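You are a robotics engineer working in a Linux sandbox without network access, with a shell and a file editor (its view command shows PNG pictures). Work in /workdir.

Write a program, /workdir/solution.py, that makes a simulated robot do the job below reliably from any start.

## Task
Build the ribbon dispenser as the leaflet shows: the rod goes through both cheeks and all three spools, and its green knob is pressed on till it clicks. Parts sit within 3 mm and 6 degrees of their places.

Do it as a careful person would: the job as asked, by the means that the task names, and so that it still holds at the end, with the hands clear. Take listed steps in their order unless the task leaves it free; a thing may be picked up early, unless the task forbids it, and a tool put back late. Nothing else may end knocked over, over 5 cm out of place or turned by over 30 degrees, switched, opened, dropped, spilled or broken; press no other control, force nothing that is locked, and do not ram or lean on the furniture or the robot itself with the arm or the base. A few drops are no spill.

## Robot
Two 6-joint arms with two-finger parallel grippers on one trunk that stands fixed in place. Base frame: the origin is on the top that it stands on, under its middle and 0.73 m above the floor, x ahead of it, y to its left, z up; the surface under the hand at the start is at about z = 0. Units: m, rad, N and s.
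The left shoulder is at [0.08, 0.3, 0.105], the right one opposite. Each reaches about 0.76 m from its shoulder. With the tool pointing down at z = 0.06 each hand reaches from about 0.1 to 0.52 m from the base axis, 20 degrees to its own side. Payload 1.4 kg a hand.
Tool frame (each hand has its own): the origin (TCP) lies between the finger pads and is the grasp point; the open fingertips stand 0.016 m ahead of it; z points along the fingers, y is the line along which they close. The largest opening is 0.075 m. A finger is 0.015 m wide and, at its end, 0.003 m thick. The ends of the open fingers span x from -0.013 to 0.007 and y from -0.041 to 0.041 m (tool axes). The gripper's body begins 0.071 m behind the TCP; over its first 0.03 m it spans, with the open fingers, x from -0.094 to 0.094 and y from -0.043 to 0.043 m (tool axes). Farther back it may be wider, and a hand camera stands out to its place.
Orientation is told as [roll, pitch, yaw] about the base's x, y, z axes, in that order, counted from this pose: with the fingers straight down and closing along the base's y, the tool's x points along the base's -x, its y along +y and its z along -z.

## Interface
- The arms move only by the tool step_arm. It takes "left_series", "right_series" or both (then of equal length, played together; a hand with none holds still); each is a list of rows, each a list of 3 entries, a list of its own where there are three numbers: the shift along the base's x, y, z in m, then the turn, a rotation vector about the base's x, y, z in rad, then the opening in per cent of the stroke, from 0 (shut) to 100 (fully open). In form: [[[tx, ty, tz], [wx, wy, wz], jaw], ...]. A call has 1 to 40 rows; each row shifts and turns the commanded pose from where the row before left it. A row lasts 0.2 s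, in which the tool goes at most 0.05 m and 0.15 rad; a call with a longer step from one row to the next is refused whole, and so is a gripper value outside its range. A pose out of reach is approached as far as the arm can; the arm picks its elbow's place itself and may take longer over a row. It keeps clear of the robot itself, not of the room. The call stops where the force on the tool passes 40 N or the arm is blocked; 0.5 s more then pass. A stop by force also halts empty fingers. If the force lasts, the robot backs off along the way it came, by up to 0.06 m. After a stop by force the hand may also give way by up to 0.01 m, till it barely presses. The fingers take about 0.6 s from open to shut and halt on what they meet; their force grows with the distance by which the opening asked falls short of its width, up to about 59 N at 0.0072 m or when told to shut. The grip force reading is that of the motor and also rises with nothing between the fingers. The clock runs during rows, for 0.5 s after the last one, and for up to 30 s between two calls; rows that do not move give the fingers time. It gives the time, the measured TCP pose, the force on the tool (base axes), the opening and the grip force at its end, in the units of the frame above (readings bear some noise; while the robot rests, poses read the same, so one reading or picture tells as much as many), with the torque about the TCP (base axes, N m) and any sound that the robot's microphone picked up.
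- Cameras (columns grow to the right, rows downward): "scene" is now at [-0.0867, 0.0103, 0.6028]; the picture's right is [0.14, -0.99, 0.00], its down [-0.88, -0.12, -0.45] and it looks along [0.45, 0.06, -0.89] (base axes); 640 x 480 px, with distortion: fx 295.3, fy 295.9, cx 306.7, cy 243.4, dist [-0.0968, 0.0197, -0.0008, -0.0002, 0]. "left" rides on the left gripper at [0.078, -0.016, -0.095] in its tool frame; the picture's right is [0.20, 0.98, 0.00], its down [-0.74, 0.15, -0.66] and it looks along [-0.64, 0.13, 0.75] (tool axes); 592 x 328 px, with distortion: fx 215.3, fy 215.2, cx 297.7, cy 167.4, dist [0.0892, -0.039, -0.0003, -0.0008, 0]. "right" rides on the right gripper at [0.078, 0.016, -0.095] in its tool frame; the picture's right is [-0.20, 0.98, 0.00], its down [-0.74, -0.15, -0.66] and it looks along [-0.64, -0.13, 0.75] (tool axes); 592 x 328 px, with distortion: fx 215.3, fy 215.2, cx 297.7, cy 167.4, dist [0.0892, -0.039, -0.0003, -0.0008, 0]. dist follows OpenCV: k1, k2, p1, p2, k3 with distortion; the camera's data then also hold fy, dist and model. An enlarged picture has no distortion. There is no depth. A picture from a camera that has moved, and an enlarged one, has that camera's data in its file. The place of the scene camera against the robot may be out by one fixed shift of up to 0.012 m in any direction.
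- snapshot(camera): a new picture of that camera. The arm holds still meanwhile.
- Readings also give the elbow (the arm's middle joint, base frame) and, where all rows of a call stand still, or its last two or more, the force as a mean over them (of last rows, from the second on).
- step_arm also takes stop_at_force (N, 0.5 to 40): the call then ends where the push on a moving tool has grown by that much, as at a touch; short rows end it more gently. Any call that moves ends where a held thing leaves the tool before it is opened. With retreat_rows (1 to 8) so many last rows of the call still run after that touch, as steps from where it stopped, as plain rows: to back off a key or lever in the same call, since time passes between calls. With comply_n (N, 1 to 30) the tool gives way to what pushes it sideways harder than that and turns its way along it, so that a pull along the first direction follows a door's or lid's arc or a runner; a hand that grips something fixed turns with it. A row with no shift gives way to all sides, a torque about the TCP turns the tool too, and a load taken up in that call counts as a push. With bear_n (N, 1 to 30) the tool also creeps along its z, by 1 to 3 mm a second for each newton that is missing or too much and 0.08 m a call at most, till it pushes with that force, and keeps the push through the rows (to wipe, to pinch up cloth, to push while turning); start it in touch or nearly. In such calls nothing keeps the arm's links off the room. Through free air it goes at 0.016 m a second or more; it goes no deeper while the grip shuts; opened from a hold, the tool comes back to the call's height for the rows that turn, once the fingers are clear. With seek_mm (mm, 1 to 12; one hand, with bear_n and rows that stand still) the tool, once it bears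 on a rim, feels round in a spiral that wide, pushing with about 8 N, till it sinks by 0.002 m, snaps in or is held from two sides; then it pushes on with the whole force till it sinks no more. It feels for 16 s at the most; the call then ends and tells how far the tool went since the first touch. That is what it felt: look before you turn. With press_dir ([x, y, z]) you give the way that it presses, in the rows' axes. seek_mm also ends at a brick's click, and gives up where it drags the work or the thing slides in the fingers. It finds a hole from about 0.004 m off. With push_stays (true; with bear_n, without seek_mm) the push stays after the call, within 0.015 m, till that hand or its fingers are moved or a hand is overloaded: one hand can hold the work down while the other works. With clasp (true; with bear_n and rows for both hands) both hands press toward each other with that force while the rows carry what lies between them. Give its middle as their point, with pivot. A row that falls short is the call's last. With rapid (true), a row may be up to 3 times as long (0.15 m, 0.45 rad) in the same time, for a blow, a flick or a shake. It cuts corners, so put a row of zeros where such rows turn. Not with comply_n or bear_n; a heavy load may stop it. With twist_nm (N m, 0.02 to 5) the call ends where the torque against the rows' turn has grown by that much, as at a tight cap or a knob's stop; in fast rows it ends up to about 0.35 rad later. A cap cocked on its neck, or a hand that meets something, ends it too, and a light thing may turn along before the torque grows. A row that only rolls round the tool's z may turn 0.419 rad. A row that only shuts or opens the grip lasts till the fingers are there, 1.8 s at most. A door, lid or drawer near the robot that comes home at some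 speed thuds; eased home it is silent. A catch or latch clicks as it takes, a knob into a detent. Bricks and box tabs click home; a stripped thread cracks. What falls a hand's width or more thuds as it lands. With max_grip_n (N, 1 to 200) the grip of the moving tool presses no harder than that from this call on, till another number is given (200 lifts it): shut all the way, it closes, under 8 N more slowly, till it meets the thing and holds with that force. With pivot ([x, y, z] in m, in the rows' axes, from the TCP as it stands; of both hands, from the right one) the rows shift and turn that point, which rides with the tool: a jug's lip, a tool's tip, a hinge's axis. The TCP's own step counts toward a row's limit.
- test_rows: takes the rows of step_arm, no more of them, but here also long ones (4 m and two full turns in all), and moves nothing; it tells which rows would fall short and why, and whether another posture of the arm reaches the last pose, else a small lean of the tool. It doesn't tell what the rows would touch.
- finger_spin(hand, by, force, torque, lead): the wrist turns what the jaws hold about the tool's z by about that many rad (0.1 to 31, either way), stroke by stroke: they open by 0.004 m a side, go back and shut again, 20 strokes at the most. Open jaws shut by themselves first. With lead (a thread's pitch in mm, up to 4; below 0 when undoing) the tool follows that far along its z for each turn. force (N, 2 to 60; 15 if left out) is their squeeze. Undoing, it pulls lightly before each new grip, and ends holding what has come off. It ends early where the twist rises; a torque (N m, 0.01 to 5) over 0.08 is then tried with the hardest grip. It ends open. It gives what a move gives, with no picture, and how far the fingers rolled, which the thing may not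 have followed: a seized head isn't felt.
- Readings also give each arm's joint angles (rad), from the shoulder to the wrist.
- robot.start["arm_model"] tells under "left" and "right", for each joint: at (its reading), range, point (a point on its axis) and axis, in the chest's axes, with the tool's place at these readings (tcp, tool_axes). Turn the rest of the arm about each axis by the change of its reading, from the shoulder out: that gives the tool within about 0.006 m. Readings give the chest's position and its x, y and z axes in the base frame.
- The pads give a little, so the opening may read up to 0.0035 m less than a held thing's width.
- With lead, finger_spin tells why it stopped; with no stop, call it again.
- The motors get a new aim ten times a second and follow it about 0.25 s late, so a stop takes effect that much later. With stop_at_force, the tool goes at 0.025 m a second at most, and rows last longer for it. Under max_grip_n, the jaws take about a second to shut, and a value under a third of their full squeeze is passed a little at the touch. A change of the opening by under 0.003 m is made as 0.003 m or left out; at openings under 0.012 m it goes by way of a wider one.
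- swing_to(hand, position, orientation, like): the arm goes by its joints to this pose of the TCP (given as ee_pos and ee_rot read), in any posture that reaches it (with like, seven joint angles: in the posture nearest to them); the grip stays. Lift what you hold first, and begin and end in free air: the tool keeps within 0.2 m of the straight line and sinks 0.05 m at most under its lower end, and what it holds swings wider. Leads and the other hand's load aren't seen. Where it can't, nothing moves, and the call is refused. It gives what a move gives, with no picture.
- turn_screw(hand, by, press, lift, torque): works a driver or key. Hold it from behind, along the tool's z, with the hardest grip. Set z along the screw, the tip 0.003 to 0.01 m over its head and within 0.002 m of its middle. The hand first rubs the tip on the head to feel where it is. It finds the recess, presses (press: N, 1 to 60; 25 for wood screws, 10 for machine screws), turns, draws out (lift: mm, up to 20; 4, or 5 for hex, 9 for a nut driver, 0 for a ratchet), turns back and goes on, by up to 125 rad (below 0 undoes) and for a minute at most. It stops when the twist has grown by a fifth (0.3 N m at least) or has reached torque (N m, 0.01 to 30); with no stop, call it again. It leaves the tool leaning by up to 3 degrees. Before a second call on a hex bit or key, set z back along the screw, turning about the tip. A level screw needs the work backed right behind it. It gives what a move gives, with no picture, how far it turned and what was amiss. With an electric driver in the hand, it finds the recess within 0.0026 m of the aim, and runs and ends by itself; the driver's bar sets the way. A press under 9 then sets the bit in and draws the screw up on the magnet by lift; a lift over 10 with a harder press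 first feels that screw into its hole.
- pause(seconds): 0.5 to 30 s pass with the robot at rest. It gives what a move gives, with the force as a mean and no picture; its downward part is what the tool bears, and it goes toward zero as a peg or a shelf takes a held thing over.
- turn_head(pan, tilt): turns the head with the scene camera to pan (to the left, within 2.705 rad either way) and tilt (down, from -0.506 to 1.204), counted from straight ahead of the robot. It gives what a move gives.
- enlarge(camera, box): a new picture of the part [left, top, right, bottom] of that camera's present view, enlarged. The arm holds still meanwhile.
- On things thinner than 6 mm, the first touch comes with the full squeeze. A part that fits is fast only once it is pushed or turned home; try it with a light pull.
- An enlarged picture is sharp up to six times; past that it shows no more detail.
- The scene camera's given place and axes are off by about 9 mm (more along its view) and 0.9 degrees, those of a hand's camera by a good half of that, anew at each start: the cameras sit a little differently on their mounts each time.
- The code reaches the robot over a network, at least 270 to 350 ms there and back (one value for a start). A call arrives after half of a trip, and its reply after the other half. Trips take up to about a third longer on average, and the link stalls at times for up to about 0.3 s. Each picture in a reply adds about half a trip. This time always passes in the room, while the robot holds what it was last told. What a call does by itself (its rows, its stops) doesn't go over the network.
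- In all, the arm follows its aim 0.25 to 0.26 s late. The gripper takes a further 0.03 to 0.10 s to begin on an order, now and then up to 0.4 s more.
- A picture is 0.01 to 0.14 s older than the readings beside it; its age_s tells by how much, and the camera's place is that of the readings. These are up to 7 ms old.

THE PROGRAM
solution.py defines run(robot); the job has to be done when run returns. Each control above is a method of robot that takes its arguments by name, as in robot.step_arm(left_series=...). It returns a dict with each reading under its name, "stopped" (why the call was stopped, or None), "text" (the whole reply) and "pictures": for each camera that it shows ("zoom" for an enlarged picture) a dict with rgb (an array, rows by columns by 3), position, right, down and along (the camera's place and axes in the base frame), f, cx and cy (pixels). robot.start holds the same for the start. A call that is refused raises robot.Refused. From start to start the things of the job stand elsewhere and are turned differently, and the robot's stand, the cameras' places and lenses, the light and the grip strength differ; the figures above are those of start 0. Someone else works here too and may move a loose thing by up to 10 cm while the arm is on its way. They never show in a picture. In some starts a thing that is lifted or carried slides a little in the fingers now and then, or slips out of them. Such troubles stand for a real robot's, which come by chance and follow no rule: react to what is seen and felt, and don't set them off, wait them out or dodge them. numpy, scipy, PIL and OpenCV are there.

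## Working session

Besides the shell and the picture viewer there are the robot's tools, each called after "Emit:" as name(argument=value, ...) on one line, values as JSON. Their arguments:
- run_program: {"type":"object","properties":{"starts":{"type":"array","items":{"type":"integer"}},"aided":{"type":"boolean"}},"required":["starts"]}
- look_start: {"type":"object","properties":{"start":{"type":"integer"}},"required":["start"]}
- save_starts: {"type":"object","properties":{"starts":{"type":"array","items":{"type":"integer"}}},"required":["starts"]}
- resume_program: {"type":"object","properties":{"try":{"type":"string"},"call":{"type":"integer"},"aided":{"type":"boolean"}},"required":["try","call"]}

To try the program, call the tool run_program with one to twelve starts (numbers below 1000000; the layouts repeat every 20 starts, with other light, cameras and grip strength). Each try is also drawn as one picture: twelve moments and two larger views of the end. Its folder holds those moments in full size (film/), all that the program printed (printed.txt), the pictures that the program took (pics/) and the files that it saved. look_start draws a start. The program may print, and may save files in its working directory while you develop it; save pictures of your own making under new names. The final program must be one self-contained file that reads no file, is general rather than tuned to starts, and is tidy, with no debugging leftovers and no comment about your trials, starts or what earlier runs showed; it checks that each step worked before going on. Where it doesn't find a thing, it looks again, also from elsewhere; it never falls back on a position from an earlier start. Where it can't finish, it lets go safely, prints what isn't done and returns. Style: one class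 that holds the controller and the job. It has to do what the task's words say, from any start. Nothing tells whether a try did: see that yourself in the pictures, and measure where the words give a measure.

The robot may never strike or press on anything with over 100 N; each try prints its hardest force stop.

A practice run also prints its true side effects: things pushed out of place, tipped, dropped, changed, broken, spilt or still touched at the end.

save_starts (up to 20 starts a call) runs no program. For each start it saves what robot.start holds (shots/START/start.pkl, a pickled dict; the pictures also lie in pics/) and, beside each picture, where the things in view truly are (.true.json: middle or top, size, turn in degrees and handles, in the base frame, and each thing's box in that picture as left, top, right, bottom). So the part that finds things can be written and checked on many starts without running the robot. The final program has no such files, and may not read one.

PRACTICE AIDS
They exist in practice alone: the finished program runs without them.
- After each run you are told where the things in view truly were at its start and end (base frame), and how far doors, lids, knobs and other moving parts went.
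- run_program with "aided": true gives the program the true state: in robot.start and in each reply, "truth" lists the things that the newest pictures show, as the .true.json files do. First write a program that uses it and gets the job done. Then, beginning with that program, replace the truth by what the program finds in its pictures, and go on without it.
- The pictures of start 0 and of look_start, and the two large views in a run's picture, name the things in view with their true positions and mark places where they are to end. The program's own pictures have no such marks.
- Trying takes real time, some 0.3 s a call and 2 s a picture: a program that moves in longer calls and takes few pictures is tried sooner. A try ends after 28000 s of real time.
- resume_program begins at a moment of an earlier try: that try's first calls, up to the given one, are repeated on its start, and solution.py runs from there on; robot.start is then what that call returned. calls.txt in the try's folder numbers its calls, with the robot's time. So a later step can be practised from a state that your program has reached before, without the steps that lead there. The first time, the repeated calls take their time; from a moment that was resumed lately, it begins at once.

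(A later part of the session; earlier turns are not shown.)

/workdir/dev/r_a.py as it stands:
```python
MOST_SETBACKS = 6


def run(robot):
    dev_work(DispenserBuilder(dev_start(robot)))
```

```bash
cd /workdir && python3 dev/build.py dev/r_a.py && cat src/a_geometry.py src/b_shapes.py
```

```text
2042 lines
from types import SimpleNamespace

import cv2
import numpy as np
from scipy.spatial import ConvexHull
from scipy.spatial.transform import Rotation

MM = 1e-3
DEG = np.pi / 180
X, Y, Z = np.eye(3)
DOWN = np.diag([-1.0, 1.0, -1.0])


# ---------------------------------------------------------------- poses

def rot(vector):
    return Rotation.from_rotvec(vector).as_matrix()


def rotvec(matrix):
    return Rotation.from_matrix(matrix).as_rotvec()


def frame(position=(0, 0, 0), axes=None):
    pose = np.eye(4)
    pose[:3, 3] = position
    if axes is not None:
        pose[:3, :3] = axes
    return pose


def inverse(pose):
    return frame(-pose[:3, :3].T @ pose[:3, 3], pose[:3, :3].T)


def apply(pose, points):
    return np.asarray(points, float) @ pose[:3, :3].T + pose[:3, 3]


def nudge(pose, twist):
    """Shifts a pose and turns it about its own origin, both in the world's axes."""
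    return frame(pose[:3, 3] + twist[:3], rot(twist[3:]) @ pose[:3, :3])


def twist_to(pose, goal):
    return np.r_[goal[:3, 3] - pose[:3, 3], rotvec(goal[:3, :3] @ pose[:3, :3].T)]


def unit(vector):
    return vector / np.maximum(np.linalg.norm(vector, axis=-1, keepdims=True), 1e-12)


def wrap(angle, period=2 * np.pi):
    return (angle + period / 2) % period - period / 2


def heading(vector):
    return np.arctan2(vector[1], vector[0])


def grid(*ranges):
    return np.stack(np.meshgrid(*ranges, indexing="ij"), -1).reshape(-1, len(ranges))


def turn_between(a, b):
    """The smallest turn that takes direction a to direction b."""
    axis = np.cross(a, b)
    return rot(unit(axis) * np.arctan2(np.linalg.norm(axis), a @ b))


# ---------------------------------------------------------------- shapes
# A shape is a few convex solids and points along the edges that a camera may see. Sizes are in mm.

def edge_points(a, b, spacing=2.0):
    count = max(1, int(round(np.linalg.norm(b - a) / spacing)))
    share = (np.arange(count) + 0.5) / count
    return np.c_[(a + share[:, None] * (b - a)) * MM, np.tile(unit(b - a), (count, 1))]


def solid(corners, colour, outlined=True):
    """A convex solid. Its gentle edges keep both face normals, since they show only in outline."""
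    hull = ConvexHull(np.array(corners, float))
    edges = [np.zeros((0, 12))]
    for face, others in enumerate(hull.neighbors if outlined else []):
        for k, other in enumerate(others):
            near, far = hull.equations[[face, other], :3]
            if other < face or near @ far > 0.99999:
                continue
            points = edge_points(*hull.points[np.delete(hull.simplices[face], k)])
            normals = np.r_[near, far] if near @ far > np.cos(20 * DEG) else np.zeros(6)
            edges.append(np.c_[points, np.tile(normals, (len(points), 1))])
    planes = np.unique(np.round(hull.equations, 4), axis=0) * [1, 1, 1, MM]
    corners = hull.points[hull.vertices] * MM
    middle = (corners.min(0) + corners.max(0)) / 2
    body = SimpleNamespace(planes=planes, colour=colour, corners=corners, middle=middle,
                           radius=np.linalg.norm(corners - middle, axis=1).max())
    return SimpleNamespace(solids=[body], edges=np.vstack(edges))


def drawn(points):
    """A closed line on a surface, such as the rim of a hole."""
    points = np.array(points, float)
    edges = np.vstack([edge_points(a, b) for a, b in zip(points, np.roll(points, -1, 0))])
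    return SimpleNamespace(solids=[], edges=np.c_[edges, np.zeros((len(edges), 6))])


def union(*shapes):
    return SimpleNamespace(solids=[s for shape in shapes for s in shape.solids],
                           edges=np.vstack([shape.edges for shape in shapes]))


def prism(outline, axis, low, high, colour, outlined=True):
    return solid([np.insert(np.array(p, float), axis, w) for p in outline for w in (low, high)], colour, outlined)


def rectangle(half_x, half_y, x=0.0, y=0.0):
    return [(x + a * half_x, y + b * half_y) for a, b in ((1, 1), (-1, 1), (-1, -1), (1, -1))]


def ring(x, radius, sides=40):
    return [(x, radius * np.cos(a), radius * np.sin(a)) for a in np.arange(sides) * 2 * np.pi / sides]


def lathe(profile, colour):
    return solid([p for x, radius in profile for p in ring(x, radius)], colour)


def mirrored(outline):
    return list(outline) + [(-a, b) for a, b in outline]


# Every part has its x axis along the rod, pointing from the knob's end to the black head's end.

PLATE = 18.0
HOLE = 30.6
TAB = 10.0
AXIS = (PLATE + HOLE) * MM
ROD_HEIGHT = AXIS - 0.8 * MM
SLOT = 66.0 * MM
ROD = 163.0 * MM     # from the middle of the head to the tip
SPOOLS = {"red": (30, -34), "yellow": (24, 6), "blue": (18, 40)}     # width and middle of the bay
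CHEEKS = ("cheek 1", "cheek 2")
BOARDS = {"base": (85, 40), "rod rest": (100, 45), "rack": (42, 40), "spool rest": (85, 35)}


def trough(half_length, bottom, outside, height):
    outline = [(8.35, 0), (outside, 0), (outside, height), (8.15 + height, height)]
    return [prism([(side * y, bottom + z) for y, z in outline], 0, -half_length, half_length, "wood") for side in (1, -1)]


def slots(x, z, half_width, half_length):
    return [drawn([(*p, z) for p in rectangle(half_width, half_length, side * x)]) for side in (1, -1)]


def base_shape():
    outline = [(a * (80 + 5 * np.cos(t)), b * (35 + 5 * np.sin(t)))
               for a in (1, -1) for b in (1, -1) for t in np.linspace(0, np.pi / 2, 7)]
    section = mirrored([(6.05, PLATE), (6.05, PLATE + 12.8), (3.05, PLATE + 16.85)])
    dividers = [prism([(x + dx, z) for dx, z in section], 1, -20, 20, "wood") for x in (-55.5, -12.5, 24.5, 55.5)]
    return union(prism(outline, 2, PLATE - 15.7, PLATE, "wood"), *trough(61.5, PLATE, 27.05, 14), *dividers,
                 *slots(66.05, PLATE, 4.25, 20.3))


def cheek_shape():
    arc = [(23.6 * np.cos(t), 23.6 * np.sin(t)) for t in np.linspace(11.8, 168.2, 25) * DEG]
    tab = mirrored([(20, -HOLE), (20, -HOLE - TAB)])
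    return union(prism(arc + mirrored([(30.5, -HOLE)]), 0, -4, 4, "wood"), prism(tab, 0, -4, 4, "wood"),
                 drawn(ring(4, 5.8, 24)), drawn(ring(-4, 5.8, 24)))


def spool_shape(colour):
    half = SPOOLS[colour][0] / 2
    parts = [lathe([(1.3 - half, 25), (half - 1.3, 25)], colour)]
    for side in (1, -1):
        for radius, proud, paint in ((27, 0, "white"), (22.8, 0.02, colour), (13, 0.04, "white")):
            parts.append(lathe([(side * (half - 1.3), radius), (side * (half + proud), radius)], paint))
        parts.append(drawn(ring(side * half, 8, 24)))
    return union(*parts)


def rod_shape():
    return union(lathe([(-163, 3.5), (-161.5, 5), (-11, 5)], "wood"),
                 lathe([(-11, 10), (-9, 12), (7, 12), (11, 8)], "black"))


def knob_shape():
    return union(lathe([(11, 10), (9, 12), (-7, 12), (-11, 8)], "green"), drawn(ring(11, 6.1, 24)))


def rod_rest_shape():
    blocks = [prism([(y + side * a, z) for a, z in section], 0, x - half, x + half, "wood", False)
              for x, y, half, section in ((-62, 26, 5, ((0, 4.5), (0, 16), (8, 24), (13, 24), (13, 4.5))),
                                          (34, 26, 5, ((0, 4.5), (0, 16), (8, 24), (13, 24), (13, 4.5))),
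                                          (-70, -24, 9, ((0, 4.5), (10, 15), (15, 15), (15, 4.5))))
              for side in (1, -1)]
    return union(prism(rectangle(100, 45), 2, 0, 4.5, "wood"), *blocks)


def hand_shape(gap, camera):
    """Fingers, palm, wrist and camera in the tool's frame; only the fingertips' outline is for fitting."""
    sections = ((16, -2.9, 7.7, 2.0), (10, -8.8, 8.7, 2.9), (-5, -20.8, 8.4, 5.2), (-28, -36.2, 9.5, 12.3),
                (-58, -60, 10, 24.4))
    cube = apply(camera, [(x * MM, y * MM, z * MM) for x, y in rectangle(13, 13) for z in (-26, -1)]) / MM
    stalk = [end + [0, y, z] for y, z in rectangle(6, 6) for end in (cube.mean(0), np.array([-44, 0, -120]))]
    parts = [prism(rectangle(47, max(gap / 2 / MM + 25, 43), -37), 2, -85, -58, "black", False),
             prism(rectangle(30, 30, -44), 2, -200, -85, "black", False),
             solid(cube, "black", False), solid(stalk, "black", False)]
    for side in (1, -1):
        for pair in zip(sections, sections[1:]):
            piece = solid([(x, side * (gap / 2 / MM + y), z)
                           for z, low, high, thick in pair for x in (low, high) for y in (0, thick)], "black")
            lengthwise = (np.abs(piece.edges[:, 5]) > 0.1) | (piece.edges[:, 2] > 15.9 * MM)
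            piece.edges = piece.edges[lengthwise & (piece.edges[:, 2] > -28 * MM)]
            parts.append(piece)
    return union(*parts)


def stand_shape(shoulders):
    """The plates under the two arms, of which only the inner ends are for fitting, and the pole of the head."""
    outline = mirrored([(36, 94), (30, 100), (36, -94), (30, -100)])
    plates = union(*[prism(point[:2] / MM + outline, 2, 0, 2, "grey") for point in shoulders])
    plates.edges = plates.edges[np.abs(plates.edges[:, 1]) < abs(shoulders[0][1]) - 0.07]
    foot = [(y, z) for _, y, z in ring(0, 53, 16)]
    pole = [(x, y, z) for back, z in ((0, 45), (-80, 450)) for x, y in rectangle(20, 20, back)]
    return union(plates, prism(foot, 2, 0, 12, "other", False), prism(rectangle(36, 36), 2, 0, 45, "other", False),
                 solid(pole, "other", False),
                 *[prism(rectangle(40, 40, *point[:2] / MM), 2, 2, 150, "other", False) for point in shoulders])


def all_shapes():
    shapes = {"base": base_shape(), "rod": rod_shape(), "knob": knob_shape(), "rod rest": rod_rest_shape(),
              "rack": union(prism(rectangle(42.5, 40), 2, 0, 15, "wood"), *slots(26, 15, 4.45, 21)),
              "spool rest": union(prism(rectangle(85, 35), 2, 0, 6, "wood"), *trough(85, 6, 25.2, 12))}
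    shapes.update({name: cheek_shape() for name in CHEEKS})
    shapes.update({name: spool_shape(name) for name in SPOOLS})
    return shapes
```

```bash
cd /workdir && cat src/c_vision.py src/d_find.py
```

```text
# ---------------------------------------------------------------- pictures

COLOURS = ["other", "wood", "white", "grey", "black", "red", "yellow", "blue", "green", "table"]


def ramp(value, none, full):
    return np.clip((value - none) / (full - none), 0, 1)


def log_colour(rgb):
    """Log brightness, redness and blueness."""
    level = np.log(rgb.astype(np.float32) + 8)
    return np.stack([level[..., 1], level[..., 0] - level[..., 1], level[..., 2] - level[..., 1]], -1)


def table_colour(rgb, before=None):
    """The green table's colour in this picture; all other colours are judged against it."""
    tone = log_colour(cv2.resize(rgb, None, fx=0.25, fy=0.25, interpolation=cv2.INTER_AREA)).reshape(-1, 3)
    if before is None:
        table = (tone[:, 1] < -0.05) & (tone[:, 2] < -0.03) & (tone[:, 0] > 4.2)
    else:
        table = (np.abs(tone[:, 1:] - before[1:]).max(1) < 0.09) & (tone[:, 0] > 4.0)
    if table.mean() < 0.06:
        return np.array([5.1, -0.17, -0.2]) if before is None else before
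    return np.median(tone[table], 0)


def likeness(tone, rgb):
    """How well each pixel fits each of COLOURS, from 0 to 1. The glossy green knob looks dark under a hand."""
    light, red, blue = tone[..., 0], tone[..., 1], tone[..., 2]
    glare = ramp(rgb[..., 0], 246, 252)
    grey = ramp(red, -0.08, 0.02) * ramp(red, 0.45, 0.33) * ramp(blue, -0.15, -0.03) * ramp(blue, 0.5, 0.35)
    black = grey * ramp(light, -0.35, -0.65)
    wood = ramp(red, 0.06, 0.2) * ramp(red, 1.1, 0.85) * np.maximum(ramp(blue, 0.12, 0.0), ramp(light, 0.1, 0.3))
    green = ramp(red + 0.6 * np.clip(blue, -0.4, 0), -0.1, -0.25) * ramp(blue, 0.25, 0.1)
    return np.stack([
        1 - 0.8 * np.maximum(black, 0.7 * wood),
        np.maximum(wood, glare),
        ramp(red, 0.0, 0.08) * ramp(red, 0.6, 0.4) * ramp(blue, -0.2, -0.08) * ramp(light, -1.1, -0.7),
        grey * ramp(light, 0.1, -0.1) * ramp(light, -1.2, -0.9),
        black,
        ramp(red, 0.55, 0.8) * ramp(blue, -0.3, -0.1),
        ramp(red, 0.0, 0.12) * ramp(red, 0.8, 0.6) * ramp(blue, -0.2, -0.45),
        ramp(blue, 0.22, 0.42) * ramp(red, 0.35, 0.2),
        np.maximum(green, 0.4 * ramp(light, -0.35, -0.65) * ramp(red, 0.45, 0.33)),
        ramp(np.abs(red), 0.16, 0.08) * ramp(np.abs(blue), 0.22, 0.12) * ramp(light, -1.2, -0.8)], -1)


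def camera_pose(picture):
    axes = np.array([picture["right"], picture["down"], picture["along"]]).T
    return frame(picture["position"], Rotation.from_matrix(axes).as_matrix())


def lens_matrix(picture):
    return np.array([[picture["f"], 0, picture["cx"]], [0, picture.get("fy", picture["f"]), picture["cy"]], [0, 0, 1]])


def make_view(picture, camera):
    """A picture without lens distortion, ready for measuring; camera is the body that took it."""
    rgb, lens = np.ascontiguousarray(picture["rgb"]), lens_matrix(picture)
    if picture.get("dist") is not None:
        rgb = cv2.undistort(rgb, lens, np.array(picture["dist"], float))
    return SimpleNamespace(rgb=rgb, smooth=cv2.GaussianBlur(rgb.astype(np.float32), (0, 0), 0.6), layers={},
                           table=table_colour(rgb, camera.table), camera=camera, size=np.array(rgb.shape[1::-1]),
                           focal=np.diag(lens)[:2].copy(), centre=lens[:2, 2])


def layer(view, blur):
    """Tone (3 channels) and colour likeness of the smoothed picture."""
    if blur not in view.layers:
        smooth = cv2.GaussianBlur(view.rgb.astype(np.float32), (0, 0), blur)
        tone = (log_colour(smooth) - view.table).astype(np.float32)
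        view.layers[blur] = tone, likeness(tone, smooth).astype(np.float32)
    return view.layers[blur]


def project(view, points):
    local = apply(inverse(where(view.camera)), points)
    return local[..., :2] / np.maximum(local[..., 2:], 1e-3) * view.focal + view.centre


def rays(view, pixels):
    flat = (np.asarray(pixels, float) - view.centre) / view.focal
    return unit(np.concatenate([flat, np.ones(flat.shape[:-1] + (1,))], -1)) @ where(view.camera)[:3, :3].T


def zoom_box(camera, points, margin):
    """The part of a camera's picture that holds these points with a margin round them."""
    size = np.array(camera.picture["rgb"].shape[1::-1])
    local = apply(inverse(where(camera)), points)
    local = np.vstack([local + margin * np.array([a, a, 0]) for a in (1, -1)])
    flat = np.clip(local[:, :2] / np.maximum(local[:, 2:], 0.02), -1.4, 1.4)
    pixels = cv2.projectPoints(np.c_[flat, np.ones(len(flat))], np.zeros(3), np.zeros(3), lens_matrix(camera.picture),
                               np.array(camera.picture["dist"], float))[0].reshape(-1, 2).clip(0, size)
    half = size * np.clip((np.ptp(pixels, axis=0) / size).max(), 1 / 6, 1) / 2
    middle = np.clip((pixels.min(0) + pixels.max(0)) / 2, half, size - half)
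    return np.rint(np.r_[middle - half, middle + half]).astype(int).tolist()


# ---------------------------------------------------------------- fitting shapes to pictures
# A body (part, hand or camera) rides on a parent or stands in the world. Its slack says how far it may be from
# where it is expected, along and about its own axes.

def slack(shift, turn):
    return np.r_[np.broadcast_to(shift, 3) * MM, np.broadcast_to(turn, 3) * DEG] + 1e-7


def attach(thing, parent, pose, play):
    thing.parent, thing.slack = parent, play
    thing.local = thing.expected = pose if parent is None else inverse(where(parent)) @ pose
    return thing


def body(name, shape, parent, pose, play):
    return attach(SimpleNamespace(name=name, shape=shape, seen=0.0, count=0), parent, pose, play)


def where(thing):
    return np.eye(4) if thing is None else where(thing.parent) @ thing.local


def lineage(thing):
    return [] if thing is None else [thing] + lineage(thing.parent)


def rides_on(thing, carrier):
    return any(link is carrier for link in lineage(thing))


def remember(things):
    return [(thing, dict(vars(thing))) for thing in things]


def restore(memory):
    for thing, state in memory:
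        vars(thing).update(state)


def corners(thing):
    return apply(where(thing), np.vstack([part.corners for part in thing.shape.solids]))


def cast(eye, directions, scene, inset=0.0):
    """Distance to the first solid along each ray, that solid's colour, and how far its face there looks up."""
    distance, upward = np.full(len(directions), np.inf), np.ones(len(directions))
    colour = np.zeros(len(directions), int)
    for thing in scene:
        pose, solids = where(thing), thing.shape.solids
        origin, local = apply(inverse(pose), eye), directions @ pose[:3, :3]
        middles = np.array([part.middle for part in solids]) - origin
        passes = (middles @ local.T) ** 2 > ((middles ** 2).sum(1) - [part.radius ** 2 for part in solids])[:, None]
        for k in np.flatnonzero(passes.any(1)):
            near, planes = np.flatnonzero(passes[k]), solids[k].planes
            rate = local[near] @ planes[:, :3].T + 1e-12
            reach = -(planes[:, :3] @ origin + planes[:, 3] + inset) / rate
            face = np.where(rate < 0, reach, -np.inf).argmax(1)
            enter = reach[np.arange(len(near)), face]
            hit = (enter < np.where(rate >= 0, reach, np.inf).min(1)) & (enter > 0) & (enter < distance[near])
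            distance[near[hit]] = enter[hit]
            colour[near[hit]] = COLOURS.index(solids[k].colour)
            upward[near[hit]] = planes[face[hit], :3] @ pose[2, :3]
    return distance, colour, upward


def visible_edges(view, things, scene, margin, most=600, least=1.0):
    """The edge points of things that show in a view, with the colours and shades due on their two sides."""
    camera, found = where(view.camera), []
    eye = camera[:3, 3]
    for owner, thing in enumerate(things):
        pose, edges = where(thing), thing.shape.edges
        sight = edges[:, :3] - apply(inverse(pose), eye)
        edges = edges[(sight * edges[:, 6:9]).sum(1) * (sight * edges[:, 9:]).sum(1) <= 0]
        points = apply(pose, edges[:, :3])
        pixels = project(view, points)
        along = project(view, apply(pose, edges[:, :3] + MM * edges[:, 3:6])) - pixels
        depth = (points - eye) @ camera[:3, 2]
        keep = ((pixels > 3) & (pixels < view.size - 4)).all(1) & (depth > 0.02)
        keep = np.flatnonzero(keep & (np.linalg.norm(along, axis=1) * depth > 0.25 * MM * view.focal[0]))
        keep = keep[np.linspace(0, len(keep) - 1, min(most, len(keep))).astype(int)]
        found.append((points[keep], pixels[keep], unit(along[keep])[:, ::-1] * [1, -1], np.full(len(keep), owner)))
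    found = [np.concatenate(column) for column in zip(*found)]
    clear = cast(eye, unit(found[0] - eye), scene, 0.12 * MM)[0] > np.linalg.norm(found[0] - eye, axis=1)
    points, pixels, normal, owner = (column[clear] for column in found)
    across = normal * margin * (least + (1 - least) * (0.618 * np.arange(len(points)) % 1))[:, None]
    beside = rays(view, np.vstack([pixels - across, pixels + across]))
    _, sides, upward = (values.reshape(2, -1) for values in cast(eye, beside, scene))
    shows = (sides != COLOURS.index("black")).any(0)
    return SimpleNamespace(points=points[shows], pixels=pixels[shows], normal=normal[shows], owner=owner[shows],
                           across=across[shows], sides=sides.T[shows], shading=(upward[1] - upward[0])[shows])


def weighted(edges):
    """Lets edges of a rare direction count for more."""
    edges.weight = ((edges.normal @ edges.normal.T) ** 16).sum(1) ** -0.6
    return edges


def contrast(step):
    return np.sqrt(step[..., 0] ** 2 + 6 * step[..., 1] ** 2 + 3 * step[..., 2] ** 2)


def edge_score(view, pixels, edges, blur):
    """How well the colours and shades on both sides of the edges agree with the picture, for rows of places."""
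    tone, like = layer(view, blur)
    lights, colours, inside = [], 0.0, True
    for sign, own, other in ((-1, *edges.sides.T), (1, *edges.sides.T[::-1])):
        spot = np.rint(pixels + sign * edges.across).astype(np.int32)
        inside = inside & ((spot >= 0) & (spot < view.size)).all(-1)
        index = (spot[..., 1] * view.size[0] + spot[..., 0]) * inside
        lights.append(np.take(tone, 3 * index))
        colours = colours + (np.take(like, index * len(COLOURS) + own) - np.take(like, index * len(COLOURS) + other))
    step = np.clip((lights[1] - lights[0]) / 0.3, -1, 1)
    shades = 0.5 * step * np.clip(edges.shading / 0.3, -1, 1) + 0.3 * np.abs(step)
    score = np.where(edges.sides[:, 0] == edges.sides[:, 1], shades, colours) * inside
    return score @ edges.weight / (edges.weight.sum() + 4)


def search(views, things, scene, mover, spread, gaps=(12, 7, 4), seed=0):
    """Moves one body, with all that rides on it, to where the things' edges fit the views best."""
    random, start, pose = np.random.default_rng(seed), mover.local, where(mover)
    riding, size = rides_on(views[0].camera, mover), 40 + 35 * int((spread > 1e-4).sum())
    twists = random.normal(size=(size, 6)) * spread * np.linspace(0, 1.5, size)[:, None] ** 0.5
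    for gap in gaps:
        before, after = (pose, where(mover)) if riding else (where(mover), pose)
        outlines = [weighted(visible_edges(view, things, scene, gap, 130 + 500 // len(things), 0.25)) for view in views]
        score, trial = np.full(size, -np.inf), twists
        for _ in range(8):
            shifts, turns = trial[:, None, :3], rot(trial[:, 3:])
            new = -0.002 * np.square(trial / spread).sum(1)
            for view, edges in zip(views, outlines):
                points = apply(inverse(before), edges.points)
                moved = (points - shifts) @ turns if riding else points @ turns.transpose(0, 2, 1) + shifts
                new += edge_score(view, project(view, apply(after, moved)), edges, 1 + gap / 16)
            twists, score = np.where((new > score)[:, None], trial, twists), np.maximum(new, score)
            leaders = twists[np.argsort(-score)[random.integers(size // 6, size=size)]]
            trial = twists + random.uniform(0.2, 0.9, (size, 1)) * (leaders - twists) + \
                random.uniform(0.05, 0.7, (size, 1)) * (random.permutation(twists) - random.permutation(twists))
        best = twists[score.argmax()]
        mover.local = start @ frame(best[:3], rot(best[3:]))


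def sample(image, spots):
    spots = spots.astype(np.float32)
    return cv2.remap(image, spots[..., 0], spots[..., 1], cv2.INTER_LINEAR, borderMode=cv2.BORDER_REPLICATE)


def find_edges(view, edges, reach):
    """Looks across each edge point for the real edge: its offset in pixels and how clear it is."""
    if not len(edges.points):
        return np.zeros((2, 0))
    steps = np.arange(-reach - 3, reach + 3.1, 0.5)
    line = edges.pixels[:, None] + steps[:, None] * edges.normal[:, None]
    along = edges.normal[:, None, ::-1] * [1, -1]
    rgb = sum(sample(view.smooth, line + shift * along) for shift in (-3, -1.5, 0, 1.5, 3)) / 5
    tone = log_colour(rgb) - view.table
    like, rows = likeness(tone, rgb), np.arange(len(rgb))
    fit = like[rows, :-12, edges.sides[:, 0]] * like[rows, 12:, edges.sides[:, 1]]
    level = (rgb[:, 2:-10] + rgb[:, 10:-2]) / 2 + 8
    slope = (rgb[:, 8:-4] - rgb[:, 4:-8]) / level
    slope = np.stack([slope[..., 1], slope[..., 0] - slope[..., 1], slope[..., 2] - slope[..., 1]], -1)
    same = (edges.sides[:, 0] == edges.sides[:, 1])[:, None]
    strength = contrast(slope)
    clear = fit * ramp(strength, np.where(same, 0.025, 0.06), np.where(same, 0.14, 0.35))
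    middle = strength[:, 1:-1]
    peak = (middle >= strength[:, :-2]) & (middle > strength[:, 2:])
    offsets = steps[7:-7]
    merit = peak * clear[:, 1:-1] * middle ** 0.5 * np.exp(-0.5 * (offsets / (0.6 * reach)) ** 2)
    k = merit.argmax(1)
    low, top, high = strength[rows, k], strength[rows, k + 1], strength[rows, k + 2]
    fraction = np.clip((high - low) / np.maximum(2 * (2 * top - low - high), 1e-6), -0.5, 0.5)
    return offsets[k] + 0.5 * fraction, (peak * clear[:, 1:-1])[rows, k]


def refine(views, things, scene, reaches=(6, 4, 2.5), free=None):
    """Fits the free bodies (else the things, cameras and their carriers) to the views; notes how much was seen."""
    free = free or [link for end in things + [view.camera for view in views] for link in lineage(end)]
    bodies = {b.name: b for b in free}
    slot = {name: slice(6 * i, 6 * i + 6) for i, name in enumerate(bodies)}
    spread = np.concatenate([b.slack for b in bodies.values()])
    for reach in reaches:
        measures = []
        for index, view in enumerate(views):
            eye, axes = where(view.camera)[:3, 3], where(view.camera)[:3, :3]
            edges = visible_edges(view, things, scene, 3)
            local = (edges.points - eye) @ axes
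            pull = edges.normal * view.focal / local[:, 2:]
            pull = np.c_[pull, -(pull * local[:, :2]).sum(1) / local[:, 2]] @ axes.T
            row = np.zeros((len(local), len(spread)))
            for name, b in bodies.items():
                sign = np.array([float(rides_on(thing, b)) - rides_on(view.camera, b) for thing in things])
                own = sign[edges.owner, None] * pull @ where(b)[:3, :3]
                row[:, slot[name]] = np.c_[own, np.cross(apply(inverse(where(b)), edges.points), own)]
            measures.append((row * spread, *find_edges(view, edges, reach), edges.owner, np.full(len(row), index)))
        rows, offsets, weights, owners, sources = (np.concatenate(column) for column in zip(*measures))
        drift = np.concatenate([twist_to(frame(), inverse(b.expected) @ b.local) for b in bodies.values()]) / spread
        step = np.zeros(len(spread))
        for scale in np.linspace(reach / 2, max(0.7, reach / 5), 6):
            weight = 0.3 * weights / (1 + ((offsets - rows @ step) / scale) ** 2) ** 2
            firmness = rows.T @ (rows * weight[:, None]) + np.eye(len(spread))
            step = np.linalg.solve(firmness, rows.T @ (weight * offsets) - drift)
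        for name, b in bodies.items():
            twist = (step * spread)[slot[name]]
            b.local = b.local @ frame(twist[:3], rot(twist[3:]))
    found = ramp(weights, 0.05, 0.4) * (np.abs(offsets - rows @ step) < 1.3)
    for owner, thing in enumerate(things):
        parts = [found[(owners == owner) & (sources == index)] for index in range(len(views))]
        thing.count = found[owners == owner].sum()
        thing.seen = thing.count / max((owners == owner).sum(), 10)
        thing.seen_by = {view.camera.name: (part.sum(), len(part)) for view, part in zip(views, parts)}


def share_seen(*things):
    """How much the last fit found of what should have shown of these things; what is all but hidden passes."""
    found, due = np.sum([counts for thing in things for counts in thing.seen_by.values()], 0)
    return (found + 8) / max(due, 1)


def lock_on(views, things, scene, mover, spreads, drops=()):
    """Fits one body to the views from where it is, after searches and from lower down, till a fit is sure."""
    free = [mover] + [thing for thing in things if thing.parent is not None and thing is not mover]
    start, fits = remember([mover, *things]), []
    tries = [(None, 0)] + [(spread, 0) for spread in spreads] + [(None, drop) for drop in drops]
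    for seed, (spread, drop) in enumerate(tries):
        restore(start)
        mover.local = mover.local @ frame(-drop * where(mover)[2, :3])
        if spread is not None:
            search(views, things, scene, mover, spread, seed=seed)
        refine(views, things, scene, free=free)
        stray = np.abs(twist_to(frame(), inverse(mover.expected) @ mover.local) / mover.slack)[mover.slack > MM].max(initial=0)
        merit = sum(thing.count for thing in things) / (1 + 0.3 * ramp(stray, 1.5, 3.5))
        fits.append((merit, max(thing.seen for thing in things), remember([mover, *things])))
        fits.sort(key=lambda fit: -fit[0])
        if seed and fits[0][1] > 0.7 and (seed > 1 or fits[1][0] > 0.95 * fits[0][0]):
            break
    note("   lock", mover.name, [int(fit[0]) for fit in fits])
    restore(fits[0][2])


# ---------------------------------------------------------------- finding things on the table

CELL = 4 * MM
MAP_LOW, MAP_HIGH = np.array([-0.08, -0.6]), np.array([0.6, 0.56])


def table_cells(height):
    """A grid of points over the table, with rows along x and columns along y."""
    xs, ys = (np.arange(low, high, CELL) for low, high in zip(MAP_LOW, MAP_HIGH))
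    return grid(xs, ys, [height]).reshape(len(xs), len(ys), 3)


def table_map(view, image, height):
    """An image of the view resampled onto the table's grid."""
    pixels = project(view, table_cells(height)).astype(np.float32)
    return cv2.remap(np.ascontiguousarray(image), pixels[..., 0], pixels[..., 1], cv2.INTER_LINEAR)


def table_room(view):
    """For each cell of the table's grid, how far it is from anything that is not bare table."""
    bare = table_map(view, layer(view, 0.7)[1][..., COLOURS.index("table")], 0.0) > 0.3
    return cv2.distanceTransform(cv2.medianBlur(bare.astype(np.uint8), 3), cv2.DIST_L2, 5) * CELL


def peaks(heat, least, apart, count):
    """The cells of a map's peaks, the highest first."""
    heat = heat.copy()
    for _ in range(count):
        cell = np.unravel_index(heat.argmax(), heat.shape)
        if heat[cell] > least:
            yield cell
        cv2.circle(heat, (int(cell[1]), int(cell[0])), apart, 0, -1)


def board_guesses(view, name):
    """Likely poses of a wooden board: rectangles of its size that are not table, with table round them."""
    tone, like = layer(view, 0.7)
    wood, table = like[..., COLOURS.index("wood")], like[..., COLOURS.index("table")]
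    if name == "base":
        wood = wood * (0.6 + 0.4 * ramp(tone[..., 1], 0.33, 0.45))
    on_it = {"rod rest": ["green"], "rack": []}.get(name, list(SPOOLS))
    filled = np.max([wood] + [like[..., COLOURS.index(colour)] for colour in on_it], 0)
    filled, table = (table_map(view, image, 0.012) for image in (filled, table))
    half = np.array(BOARDS[name]) * MM
    offsets = np.stack(np.meshgrid(*[np.arange(-33, 34) * CELL] * 2, indexing="ij"), -1)
    yaws = np.arange(0, 180, 7.5) * DEG
    scores = []
    for yaw in yaws:
        beyond = (np.abs(offsets @ rot(Z * yaw)[:2, :2]) - half).max(-1)
        inner, rim = (mask / mask.sum() for mask in (beyond < 0, (beyond > 0.005) & (beyond < 0.02)))
        scores.append(cv2.filter2D(filled, -1, inner) ** 2 * cv2.filter2D(table, -1, rim))
    best, which = np.max(scores, 0), np.argmax(scores, 0)
    return [frame([*(MAP_LOW + CELL * np.array(cell)), 0], rot(Z * yaws[which[cell]])) for cell in peaks(best, 0.08, 12, 5)]


def part_guesses(view, before, name, last, scene):
    """Likely places of a loose part: where its colour has newly turned up, the nearer to its last place the better."""
    colour, size = {"rod": ("black", 24), "knob": ("green", 24)}.get(name, ("wood" if name in CHEEKS else name, 54))
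    tone, like = layer(view, 0.7)
    fresh, cells, eye = like[..., COLOURS.index(colour)], table_cells(0.02), where(view.camera)[:3, 3]
    if before.camera is view.camera:
        fresh = fresh * ramp(contrast(tone - layer(before, 0.7)[0]), 0.1, 0.3)
    if before.camera is view.camera or colour != "wood":
        scene = [thing for thing in scene if thing.name not in BOARDS]
    covered = cast(eye, unit(cells - eye).reshape(-1, 3), scene)[0] < 2
    fresh = table_map(view, fresh, 0.02) * ~covered.reshape(cells.shape[:2])
    heat = cv2.GaussianBlur(fresh, (0, 0), size * MM / 3 / CELL) / (1 + np.square((cells - last)[..., :2] / 0.15).sum(-1))
    return [cells[cell] for cell in peaks(heat, 0.02, 9, 6)]


def resting_turns(name):
    """The ways in which a loose part can lie."""
    if name in CHEEKS:
        ways = [(Y * 90, 360, 15), (X * 102, 360, 15), (X * 0, 180, 15)]
    elif name in SPOOLS:
        ways = [(Y * 0, 180, 15), (Y * 30, 360, 30), (Y * 60, 360, 45), (Y * 90, 1, 1)]
    elif name == "knob":
        ways = [(Y * 0, 360, 20), (Y * 90, 1, 1), (Y * -90, 1, 1)]
    else:
        ways = [(Y * -2.6, 360, 2)]
    return [rot(Z * yaw * DEG) @ rot(lean * DEG) for lean, most, step in ways for yaw in range(0, most, step)]


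def ground(thing, eye, scene, most_pitch, in_front):
    """Slides and pitches a thing along the lines of sight till it rests: as low as it can, or in front of all else."""
    sight, others, rests = thing.local[:3, 3] - eye, [other for other in scene if other is not thing], []
    for pitch in range(-most_pitch, most_pitch + 1, 2):
        pose = nudge(thing.local, np.r_[0, 0, 0, unit(np.cross(sight, thing.local[:3, 0])) * pitch * DEG])
        points = apply(pose, thing.shape.edges[::3, :3])
        for rise in np.arange(0, 60, 1.5)[::-1 if in_front else 1] * MM - points[:, 2].min():
            shift = sight * rise / sight[2]
            overlap = max(-clearance(points + shift, others), 0)
            rests.append((points[:, 2].mean() + rise + 1.5 * overlap ** 2 / MM, nudge(pose, np.r_[shift, 0, 0, 0])))
            if overlap > 3 * MM if in_front else overlap < MM:
                break
    thing.local = thing.expected = min(rests, key=lambda rest: rest[0])[1]


def fit_quality(view, thing, scene):
    """How surely a fitted part is there; not at all if it only covers another part of its shape."""
    eye = where(view.camera)[:3, 3]
    twins = [other for other in scene if other is not thing and {other.name, thing.name} == set(CHEEKS)]
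    sights = [unit(apply(where(part), [0 * Z, -0.03 * Z]) - eye) for part in (thing, *twins)]
    return thing.seen * thing.count / (thing.count + 15) * all(np.abs(sights[0] - sight).max() > 0.01 for sight in sights[1:])


def fit_loose(view, thing, scene, spot):
    """Tries a loose part round a spot in all ways in which it can lie; gives the best fit's quality and pose."""
    camera, starts, fits, long = where(view.camera), [], [], thing.name == "rod"
    scale = view.focal[0] / apply(inverse(camera), spot)[2]
    shifts = grid(*[np.linspace(-1, 1, 33) * (24, 12)[long] * MM] * 2)
    for backdrop in ("other", "wood"):
        matches = []
        for turn in resting_turns(thing.name):
            attach(thing, None, frame(spot, turn), TUMBLED)
            edges = weighted(visible_edges(view, [thing], [thing], 3 * MM * scale, 200, 0.4))
            edges.sides[edges.sides == 0] = COLOURS.index(backdrop)
            scores = edge_score(view, edges.pixels + scale * shifts[:, None], edges, 1.5)
            matches.append((scores.max(), frame(spot + camera[:3, :2] @ shifts[scores.argmax()], turn)))
        for _ in range(10):
            starts.append(max(matches, key=lambda match: match[0])[1])
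            matches = [match for match in matches if np.linalg.norm(twist_to(match[1], starts[-1])[3:]) > 7 * DEG]
    for seed, start in enumerate(starts + [None] * 8):
        thing.local = start if start is not None else fits[2 * (seed % 2)].pose
        in_front = start is None and seed % 4 > 1
        ground(thing, camera[:3, 3], scene, 16 * (long and start is None), in_front)
        search([view], [thing], scene, thing, TUMBLED / (1, 3)[long], (7, 5, 3) if long else (12, 7, 4), seed)
        for _ in range(2):
            ground(thing, camera[:3, 3], scene, 6 * long, in_front)
            refine([view], [thing], scene, free=[thing])
        shown, whole = (len(visible_edges(view, [thing], others, 3).points) + 1 for others in (scene, [thing]))
        quality = fit_quality(view, thing, scene)
        fits.append(SimpleNamespace(quality=quality, rank=quality * (1 + shown / whole), pose=thing.local, in_front=in_front))
        fits.sort(key=lambda fit: -fit.rank)
    note("   loose", thing.name, np.array([fit.quality * (1 - 2 * fit.in_front) for fit in fits[:8]]))
    thing.local = fits[0].pose
    ground(thing, camera[:3, 3], scene, 10 * long, fits[0].in_front)
    return fits[0].quality, thing.local
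```

```bash
cd /workdir && cat src/e_arms.py src/f_plan.py; cat dev/lib.py dev/s.sh dev/r_drop.py dev/r_a.py
```

```text
# ---------------------------------------------------------------- arms

HANDS = ("left", "right")
CAMERAS = ("scene", *HANDS)
JOINTS = [0, 1, 3, 4, 5, 6]
STROKE = 0.075
STIFFNESS = np.array([80, 80, 80, 10, 10, 10])     # of the joints, N m / rad


def other_hand(hand):
    return HANDS[hand == "left"]


def tool_axes(yaw, tilt):
    """Fingers down, then leant away from the hand's camera by tilt, then turned about the vertical (degrees)."""
    return rot(Z * yaw * DEG) @ rot(-Y * tilt * DEG) @ DOWN


def arm_model(model, chest):
    return SimpleNamespace(rest=np.array(model["at"])[JOINTS], limits=np.array(model["range"])[JOINTS],
                           points=np.array(model["point"])[JOINTS] + chest, axes=unit(np.array(model["axis"])[JOINTS]),
                           tool=frame(np.array(model["tcp"]) + chest, rot(rotvec(np.array(model["tool_axes"]).T))))


def forward(arm, angles):
    """Tool poses, Jacobians and joint places for rows of joint angles."""
    moved = np.tile(np.eye(4), (len(angles), 1, 1))
    points, axes = [], []
    for point, axis, turn in zip(arm.points, arm.axes, (angles - arm.rest).T):
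        points.append(moved[:, :3, :3] @ point + moved[:, :3, 3])
        axes.append(moved[:, :3, :3] @ axis)
        joint = np.tile(np.eye(4), (len(angles), 1, 1))
        joint[:, :3, :3] = rot(turn[:, None] * axis)
        joint[:, :3, 3] = point - joint[:, :3, :3] @ point
        moved = moved @ joint
    tool, points, axes = moved @ arm.tool, np.stack(points, 1), np.stack(axes, 1)
    return tool, np.concatenate([np.cross(axes, tool[:, None, :3, 3] - points), axes], 2).transpose(0, 2, 1), points


def solve_arm(arm, poses):
    """Joint angles for tool poses, and how far each set stays inside its limits (below 0: out of reach)."""
    poses = np.reshape(poses, (-1, 4, 4))
    wrists = poses[:, :3, :3] @ apply(inverse(arm.tool), arm.points[4]) + poses[:, :3, 3]
    bearing = heading((wrists - arm.points[0]).T) - heading(arm.points[4] - arm.points[0])
    angles = np.tile(arm.rest, (len(poses), 1))
    angles[:, 0] += bearing * np.sign(arm.axes[0, 2])
    left_over = forward(arm, angles)[0][:, :3, :3].transpose(0, 2, 1) @ poses[:, :3, :3]
    roll = np.arctan2(left_over[:, 1, 0] - left_over[:, 0, 1], left_over[:, 0, 0] + left_over[:, 1, 1])
    angles[:, 5] += roll * np.sign(arm.axes[5] @ arm.tool[:3, 2])
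    for _ in range(16):
        tool, jacobian, _ = forward(arm, angles)
        miss = np.c_[poses[:, :3, 3] - tool[:, :3, 3], rotvec(poses[:, :3, :3] @ tool[:, :3, :3].transpose(0, 2, 1))]
        if np.abs(miss).max() < 1e-5:
            break
        across = jacobian.transpose(0, 2, 1)
        step = np.linalg.solve(across @ jacobian + 1e-5 * np.eye(6), across @ miss[..., None])[..., 0]
        angles += step * np.minimum(1, 0.4 / (np.abs(step).max(1, keepdims=True) + 1e-9))
    angles[:, 5] = wrap(angles[:, 5])
    margin = np.minimum(angles - arm.limits[:, 0], arm.limits[:, 1] - angles).min(1)
    margin = np.min([margin, angles[:, 2] - 0.3, angles[:, 1] + 0.78], 0)
    return angles, np.where(np.abs(miss).max(1) < 1e-3, margin, -1.0)


def arm_shape(arm, angles):
    """Shoulder, upper arm and forearm in the world's frame."""
    points = forward(arm, angles[None])[2][0] / MM
    points = [points[0] * [1, 1, 0], *points[1:5]]
    ball = 34 * np.vstack([np.eye(3), -np.eye(3)]) @ rot(Z * (heading(points[3] - points[0]) + np.pi / 4)).T
    return union(*[solid(np.vstack([a + ball, b + ball]), "other", False) for a, b in zip(points, points[1:])])


def clearance(points, scene):
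    """How near any of these points comes to the table or to a thing."""
    nearest = points[:, 2].min()
    for thing in scene:
        local = apply(inverse(where(thing)), points)
        for part in thing.shape.solids:
            near = local[np.linalg.norm(local - part.middle, axis=1) < part.radius + max(nearest, 0)]
            if len(near):
                nearest = min(nearest, (near @ part.planes[:, :3].T + part.planes[:, 3]).max(1).min())
    return nearest


# ---------------------------------------------------------------- where parts wait and where they go

ON_TABLE = slack((3, 3, 0.2), (0.1, 0.1, 2))
SHIFTED = slack((10, 10, 0), (0, 0, 5))
IN_SLOT = slack(0.4, (0.7, 2, 0.7))
IN_BAY = slack(0.5, (0, 1, 1))
IN_TROUGH = slack((5, 1, 1), (0, 2, 2))
IN_HOLES = slack((3, 0.5, 0.5), (0, 0.3, 0.3))
ROD_GUIDED = slack((1.2, 0.5, 0.5), (0, 0.7, 0.2))
TUMBLED = slack(3, 10)
UNSIGHTED = slack(8, 3)
MOST_SAG = slack((5, 5, 12), 1.5)
WAITING = {"cheek 1": ("rack", (26, 0, 15 + HOLE), IN_SLOT), "cheek 2": ("rack", (-26, 0, 15 + HOLE), IN_SLOT),
           "red": ("spool rest", (56, 0, 36), IN_TROUGH), "yellow": ("spool rest", (-60, 0, 36), IN_TROUGH),
           "blue": ("spool rest", (-4, 0, 36), IN_TROUGH), "rod": ("rod rest", (79.5, 26, 22.5), IN_TROUGH),
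           "knob": ("rod rest", (-70, -24, 22), IN_TROUGH)}
PLACES = {"cheek 1": -SLOT, "cheek 2": SLOT, **{colour: bay * MM for colour, (_, bay) in SPOOLS.items()},
          "rod": 0.081, "knob": -0.083}
SEATED = {name: IN_SLOT if name in CHEEKS else IN_BAY if name in SPOOLS else IN_HOLES for name in PLACES}
MOST_STEPS, MOST_SETBACKS = 30, 14
WORK_SPOT, WORK_YAW = np.array([0.22, 0.02]), -90 * DEG
HOVER = 0.035
BARRED_ZONES = np.array([0.11, 0.15, 0.15])     # no hand gets nearer to the head's pole or to the two shoulders
HOLES = ((75, 63), (54, 42), (23, 11), (-14, -26), (-57, -69))     # the rod's tip before and behind each (mm)
PECKS = ((0, 0), (0, 0), (0, -1.3), (0, 1.3), (-1.3, 0), (1.3, 0), (0, -2.8), (0, 2.8), (-2.8, 0), (2.8, 0))


def raised(pose, height):
    return nudge(pose, [0, 0, height, 0, 0, 0])


def level(pose):
    """The pose of a board that has come to lie flat on the table."""
    return frame(pose[:3, 3] * [1, 1, 0], rot(Z * heading(pose[:3, 0])))


def lay(part):
    """Lets a part lie loose where it is; its height is known better than its place."""
    pose, turned = where(part), part.name not in CHEEKS
    pose = pose @ frame(axes=rot(X * np.arctan2(-pose[2, 1], pose[2, 2]) * turned))
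    attach(part, None, pose, slack(0.4 + 4 * (1 - np.abs(pose[2, :3])) ** 2, (0 if turned else 3, 3, 3)))


def grips(name):
    """Ways to hold a part: the tool's pose in the part's frame. The final ones serve to fit the part.

    The first family of each part suits it as it waits in its holder, the others as it may lie after a fall."""
    def family(yaws, tilts, spot, pad, width, final, cost=0.0, play=0.7):
        return [SimpleNamespace(pose=frame((spot - tool_axes(yaw, tilt) @ pad) * MM, tool_axes(yaw, tilt)), cost=cost,
                                width=width * MM, final=final, play=play, tilt=35 * (final and name in ("rod", "knob")))
                for yaw in yaws for tilt in tilts]
    faces, sides = (90, -90), (0, 180)
    if name == "base":
        return family(sides, (0, 15), (0, 0, PLATE + 3), (3, 0, 16), 54, True)
    if name in CHEEKS:
        return family((90,), (-20, -10, 0, 10, 20, 30), (0, 0, 12), (-3, 0, 3), 8, True) + \
            family((90,), (-55, -35, 45, 60), (0, 0, 10), (-3, 0, 3), 8, True, 1) + \
            family((90,), (-102, 102), (0, 0, -10), (-3, 0, 10), 8, False) + \
            family((0,), (-48, -25, 25, 52), (0, 0, -8), (2.4, 0, 16.5), 53, True, 4, 4) + \
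            family((0,), (-110, -90, -70, 70, 90, 110), (0, 0, -8), (2.4, 0, 14.4), 53, False, 0, 4)
    if name in SPOOLS:
        return family((90,), (0,), (0, 0, 15), (-2, 0, 0), SPOOLS[name][0], True) + \
            family((0,), (-48, -25, 0), (0, 0, 0), (2, 0, 11), 53, True, 2, 3) + \
            family((0,), (25, 52), (0, 0, 0), (-3, 0, 8), 53, True, 2, 3) + \
            family((0,), (70, 90, 110), (0, 0, 0), (0, 0, 10), 53, False, 0, 3)
    if name == "rod":
        return family((180,), (35,), (2, 0, 0), (1, 0, 8), 24, True) + \
            [grip for x in (30, 55, 80) for grip in family(sides, (-20, 0, 20, 35), (-x, 0, 0), (1, 0, 12), 10, False, x / 40)]
    return family((0,), (35,), (-1, 0, 0), (2, 0, 10), 24, True) + \
        family(faces, (0,), (0, 0, 0), (0, 0, 10), 22, False) + \
        family(sides, (-43, -15, 0, 20, 47), (0, 0, 0), (0, 0, 10), 24, False)


def equivalents(name, pose):
    """The poses in which a part looks the same."""
    if name in CHEEKS:
        return [pose, pose @ frame(axes=rot(Z * np.pi))]
    if name == "base":
        return [pose]
    turns = [pose @ frame(axes=rot(X * turn)) for turn in np.arange(0, 360, 10) * DEG]
    return turns + [turn @ frame(axes=rot(Z * np.pi)) for turn in turns] * (name in SPOOLS)


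def holder_places(name):
    """Poses on the holders into which a part can be lowered."""
    holder, place, _ = WAITING[name]
    places = [(holder, place, 0)] * (name not in CHEEKS)
    if name == "knob":
        places += [("rack", (x, 0, 26.2), yaw) for x in (-26, 26) for yaw in (90, -90)]
    return [(holder, frame(np.array(place) * MM, rot(Z * yaw * DEG))) for holder, place, yaw in places]


def table_places(name, points):
    """Poses on the table from which a part with these points may suit a hand, the handiest first."""
    if name == "rod":
        handy, ways = (0.3, -0.2), [(Y * -2.6, yaw) for yaw in (-105, -135, -80)]
    elif name == "knob":
        handy, ways = (0.33, 0.05), [(Y * 0, yaw) for yaw in (-70, -40, -100)]
    elif name in SPOOLS:
        handy, ways = (0.28, 0), [(Y * 90, 0), (Y * 0, 45), (Y * 0, -45)]
    else:
        handy, ways = (0.28, 0), [(Y * 90, 125), (Y * 90, -125), (Y * 90, 180), (X * 102, -45), (X * 102, -135)]
    turns = [rot(Z * yaw * DEG) @ rot(lean * DEG) for lean, yaw in ways]
    spots = grid(np.arange(0.12, 0.45, 0.03), np.arange(-0.4, 0.3, 0.03))
    spots = spots[np.argsort(np.linalg.norm((spots - handy) * [1, 0.6], axis=1))]
    return [frame((*spot, -(points @ turn[2]).min()), turn) for spot in spots for turn in turns]


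def hand_points(gap, camera):
    """Points spread through a hand, for testing what it would touch; all but the fingers get a margin."""
    hulls = [part.corners + 4 * MM * np.sign(part.corners - part.middle) * (part.middle[2] < -0.05)
             for part in hand_shape(gap, camera).solids]
    return np.vstack([(hull[:, None] * share + hull * (1 - share))[np.triu_indices(len(hull))]
                      for hull in hulls for share in (0.3, 0.7)])


def board_gaps(spots, yaws, obstacles):
    """For the base at each spot and yaw, its distance to each obstacle (middle, yaw, half size, height)."""
    gaps = []
    for middle, yaw, half, _ in obstacles:
        offset, turn = spots - middle, yaws - yaw
        mixing = np.abs([np.cos(turn), np.sin(turn)])
        apart = [np.abs(offset[..., 0] * np.cos(along + k * np.pi / 2) + offset[..., 1] * np.sin(along + k * np.pi / 2))
                 - own[k] - other[0] * mixing[k] - other[1] * mixing[1 - k]
                 for along, own, other in ((yaws, np.array(BOARDS["base"]) * MM, half),
                                           (yaw, half, np.array(BOARDS["base"]) * MM)) for k in (0, 1)]
        gaps.append(np.max(np.broadcast_arrays(*apart), 0))
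    return np.stack(gaps, -1)


def work_place(obstacles):
    """Where the base is free and lies across between the arms, with the knob's end on the left: x, y and yaw."""
    places = grid(np.arange(0.13, 0.33, 0.005), np.arange(-0.08, 0.12, 0.005), WORK_YAW + np.arange(-20, 21, 5) * DEG)
    room = board_gaps(places[:, :2], places[:, 2], obstacles).min(-1)
    cost = np.linalg.norm((places[:, :2] - WORK_SPOT) * [1, 1.5], axis=1) + 0.15 * np.abs(places[:, 2] - WORK_YAW)
    return places[np.argmin(cost + 4 * np.maximum(0, 0.02 - room))]


def base_way(start, end, obstacles):
    """Places from start to end that keep the base off the obstacles, or else over the lowest; and their heights."""
    vias = grid(np.arange(0.1, 0.34, 0.02), np.arange(-0.16, 0.17, 0.02), [0, 0.15, 0.5], [0, 0.15, 0.5])
    turn = end[2] - start[2]
    stops = [np.broadcast_to(start, (len(vias), 3)), np.c_[vias[:, :2], start[2] + turn * vias[:, 2]],
             np.c_[vias[:, :2], end[2] - turn * vias[:, 3]], np.broadcast_to(end, (len(vias), 3))]
    ways = np.concatenate([np.linspace(a, b, 13, axis=1)[:, 1:] for a, b in zip(stops, stops[1:])], 1)
    gaps = board_gaps(ways[..., :2], ways[..., 2], obstacles)
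    tops = np.array([obstacle[3] for obstacle in obstacles])
    length = np.linalg.norm(vias[:, :2] - start[:2], axis=1) + np.linalg.norm(vias[:, :2] - end[:2], axis=1)
    best = np.argmin((ramp(gaps, 0.025, -0.01) ** 2 * tops).sum((1, 2)) + 0.1 * length)
    return ways[best], ((gaps[best] < 0.008) * tops).max(-1)
import pickle,sys,time,glob,json,os
sys.path.insert(0,'/workdir/dev')
exec(compile(''.join(open(f).read() for f in sorted(glob.glob('/workdir/src/*.py')))+open('/workdir/dev/hooks.py').read(),'all','exec'))
from mont import mont
from picmap import rundir,picfile
def pic(n,call):
    f=picfile(n,call)
    return dict(json.load(open(f[:-3]+'json')),rgb=cv2.imread(f)[:,:,::-1].copy(),call=call)
class Replay:
    def __init__(s,n,call): s.n,s.call=n,call
    def enlarge(s,camera,box=None):
        s.call+=1; p=pic(s.n,s.call-1); return dict(pictures={'zoom':p,camera:p})
    snapshot=enlarge
def state(n,call,kind='look'): return load_state(f'{rundir(n)}/state/{kind}{call:03d}.pkl',Replay(n,call+(kind=='')))
def trace(n):
    f=open(rundir(n)+'/trace.pkl','rb'); out=[]
    while f.peek(1): out.append(pickle.load(f))
    return out
#!/bin/bash
# s.sh RUN [pattern] [width]: summary of all starts of a run
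for d in /workdir/runs/$1*; do echo "== $(basename $d)"; grep -E "${2:-TROUBLE|FINAL|FOUND|STOP|heard|station}" $d/log.txt | sed -E 's/ (red|yellow|blue):[^)]*\)//g; s/ +/ /g' | cut -c1-${3:-220}; grep -A30 Traceback $d/printed.txt | tail -4; done
MOST_SETBACKS = 8


def run(robot):
    job = DispenserBuilder(dev_start(robot))
    k = int(robot.start["pictures"]["scene"]["f"] * 10) + int(robot.start["pictures"]["left"]["cx"] * 10)
    names = [["cheek 1", "cheek 2", "red", "cheek 1", "cheek 2", "yellow", "blue"][k % 7], ["rod", "knob"][k // 7 % 2]]
    note("DROPS", names)
    drop_once(job, names)
    dev_work(job)
MOST_SETBACKS = 6


def run(robot):
    dev_work(DispenserBuilder(dev_start(robot)))
```

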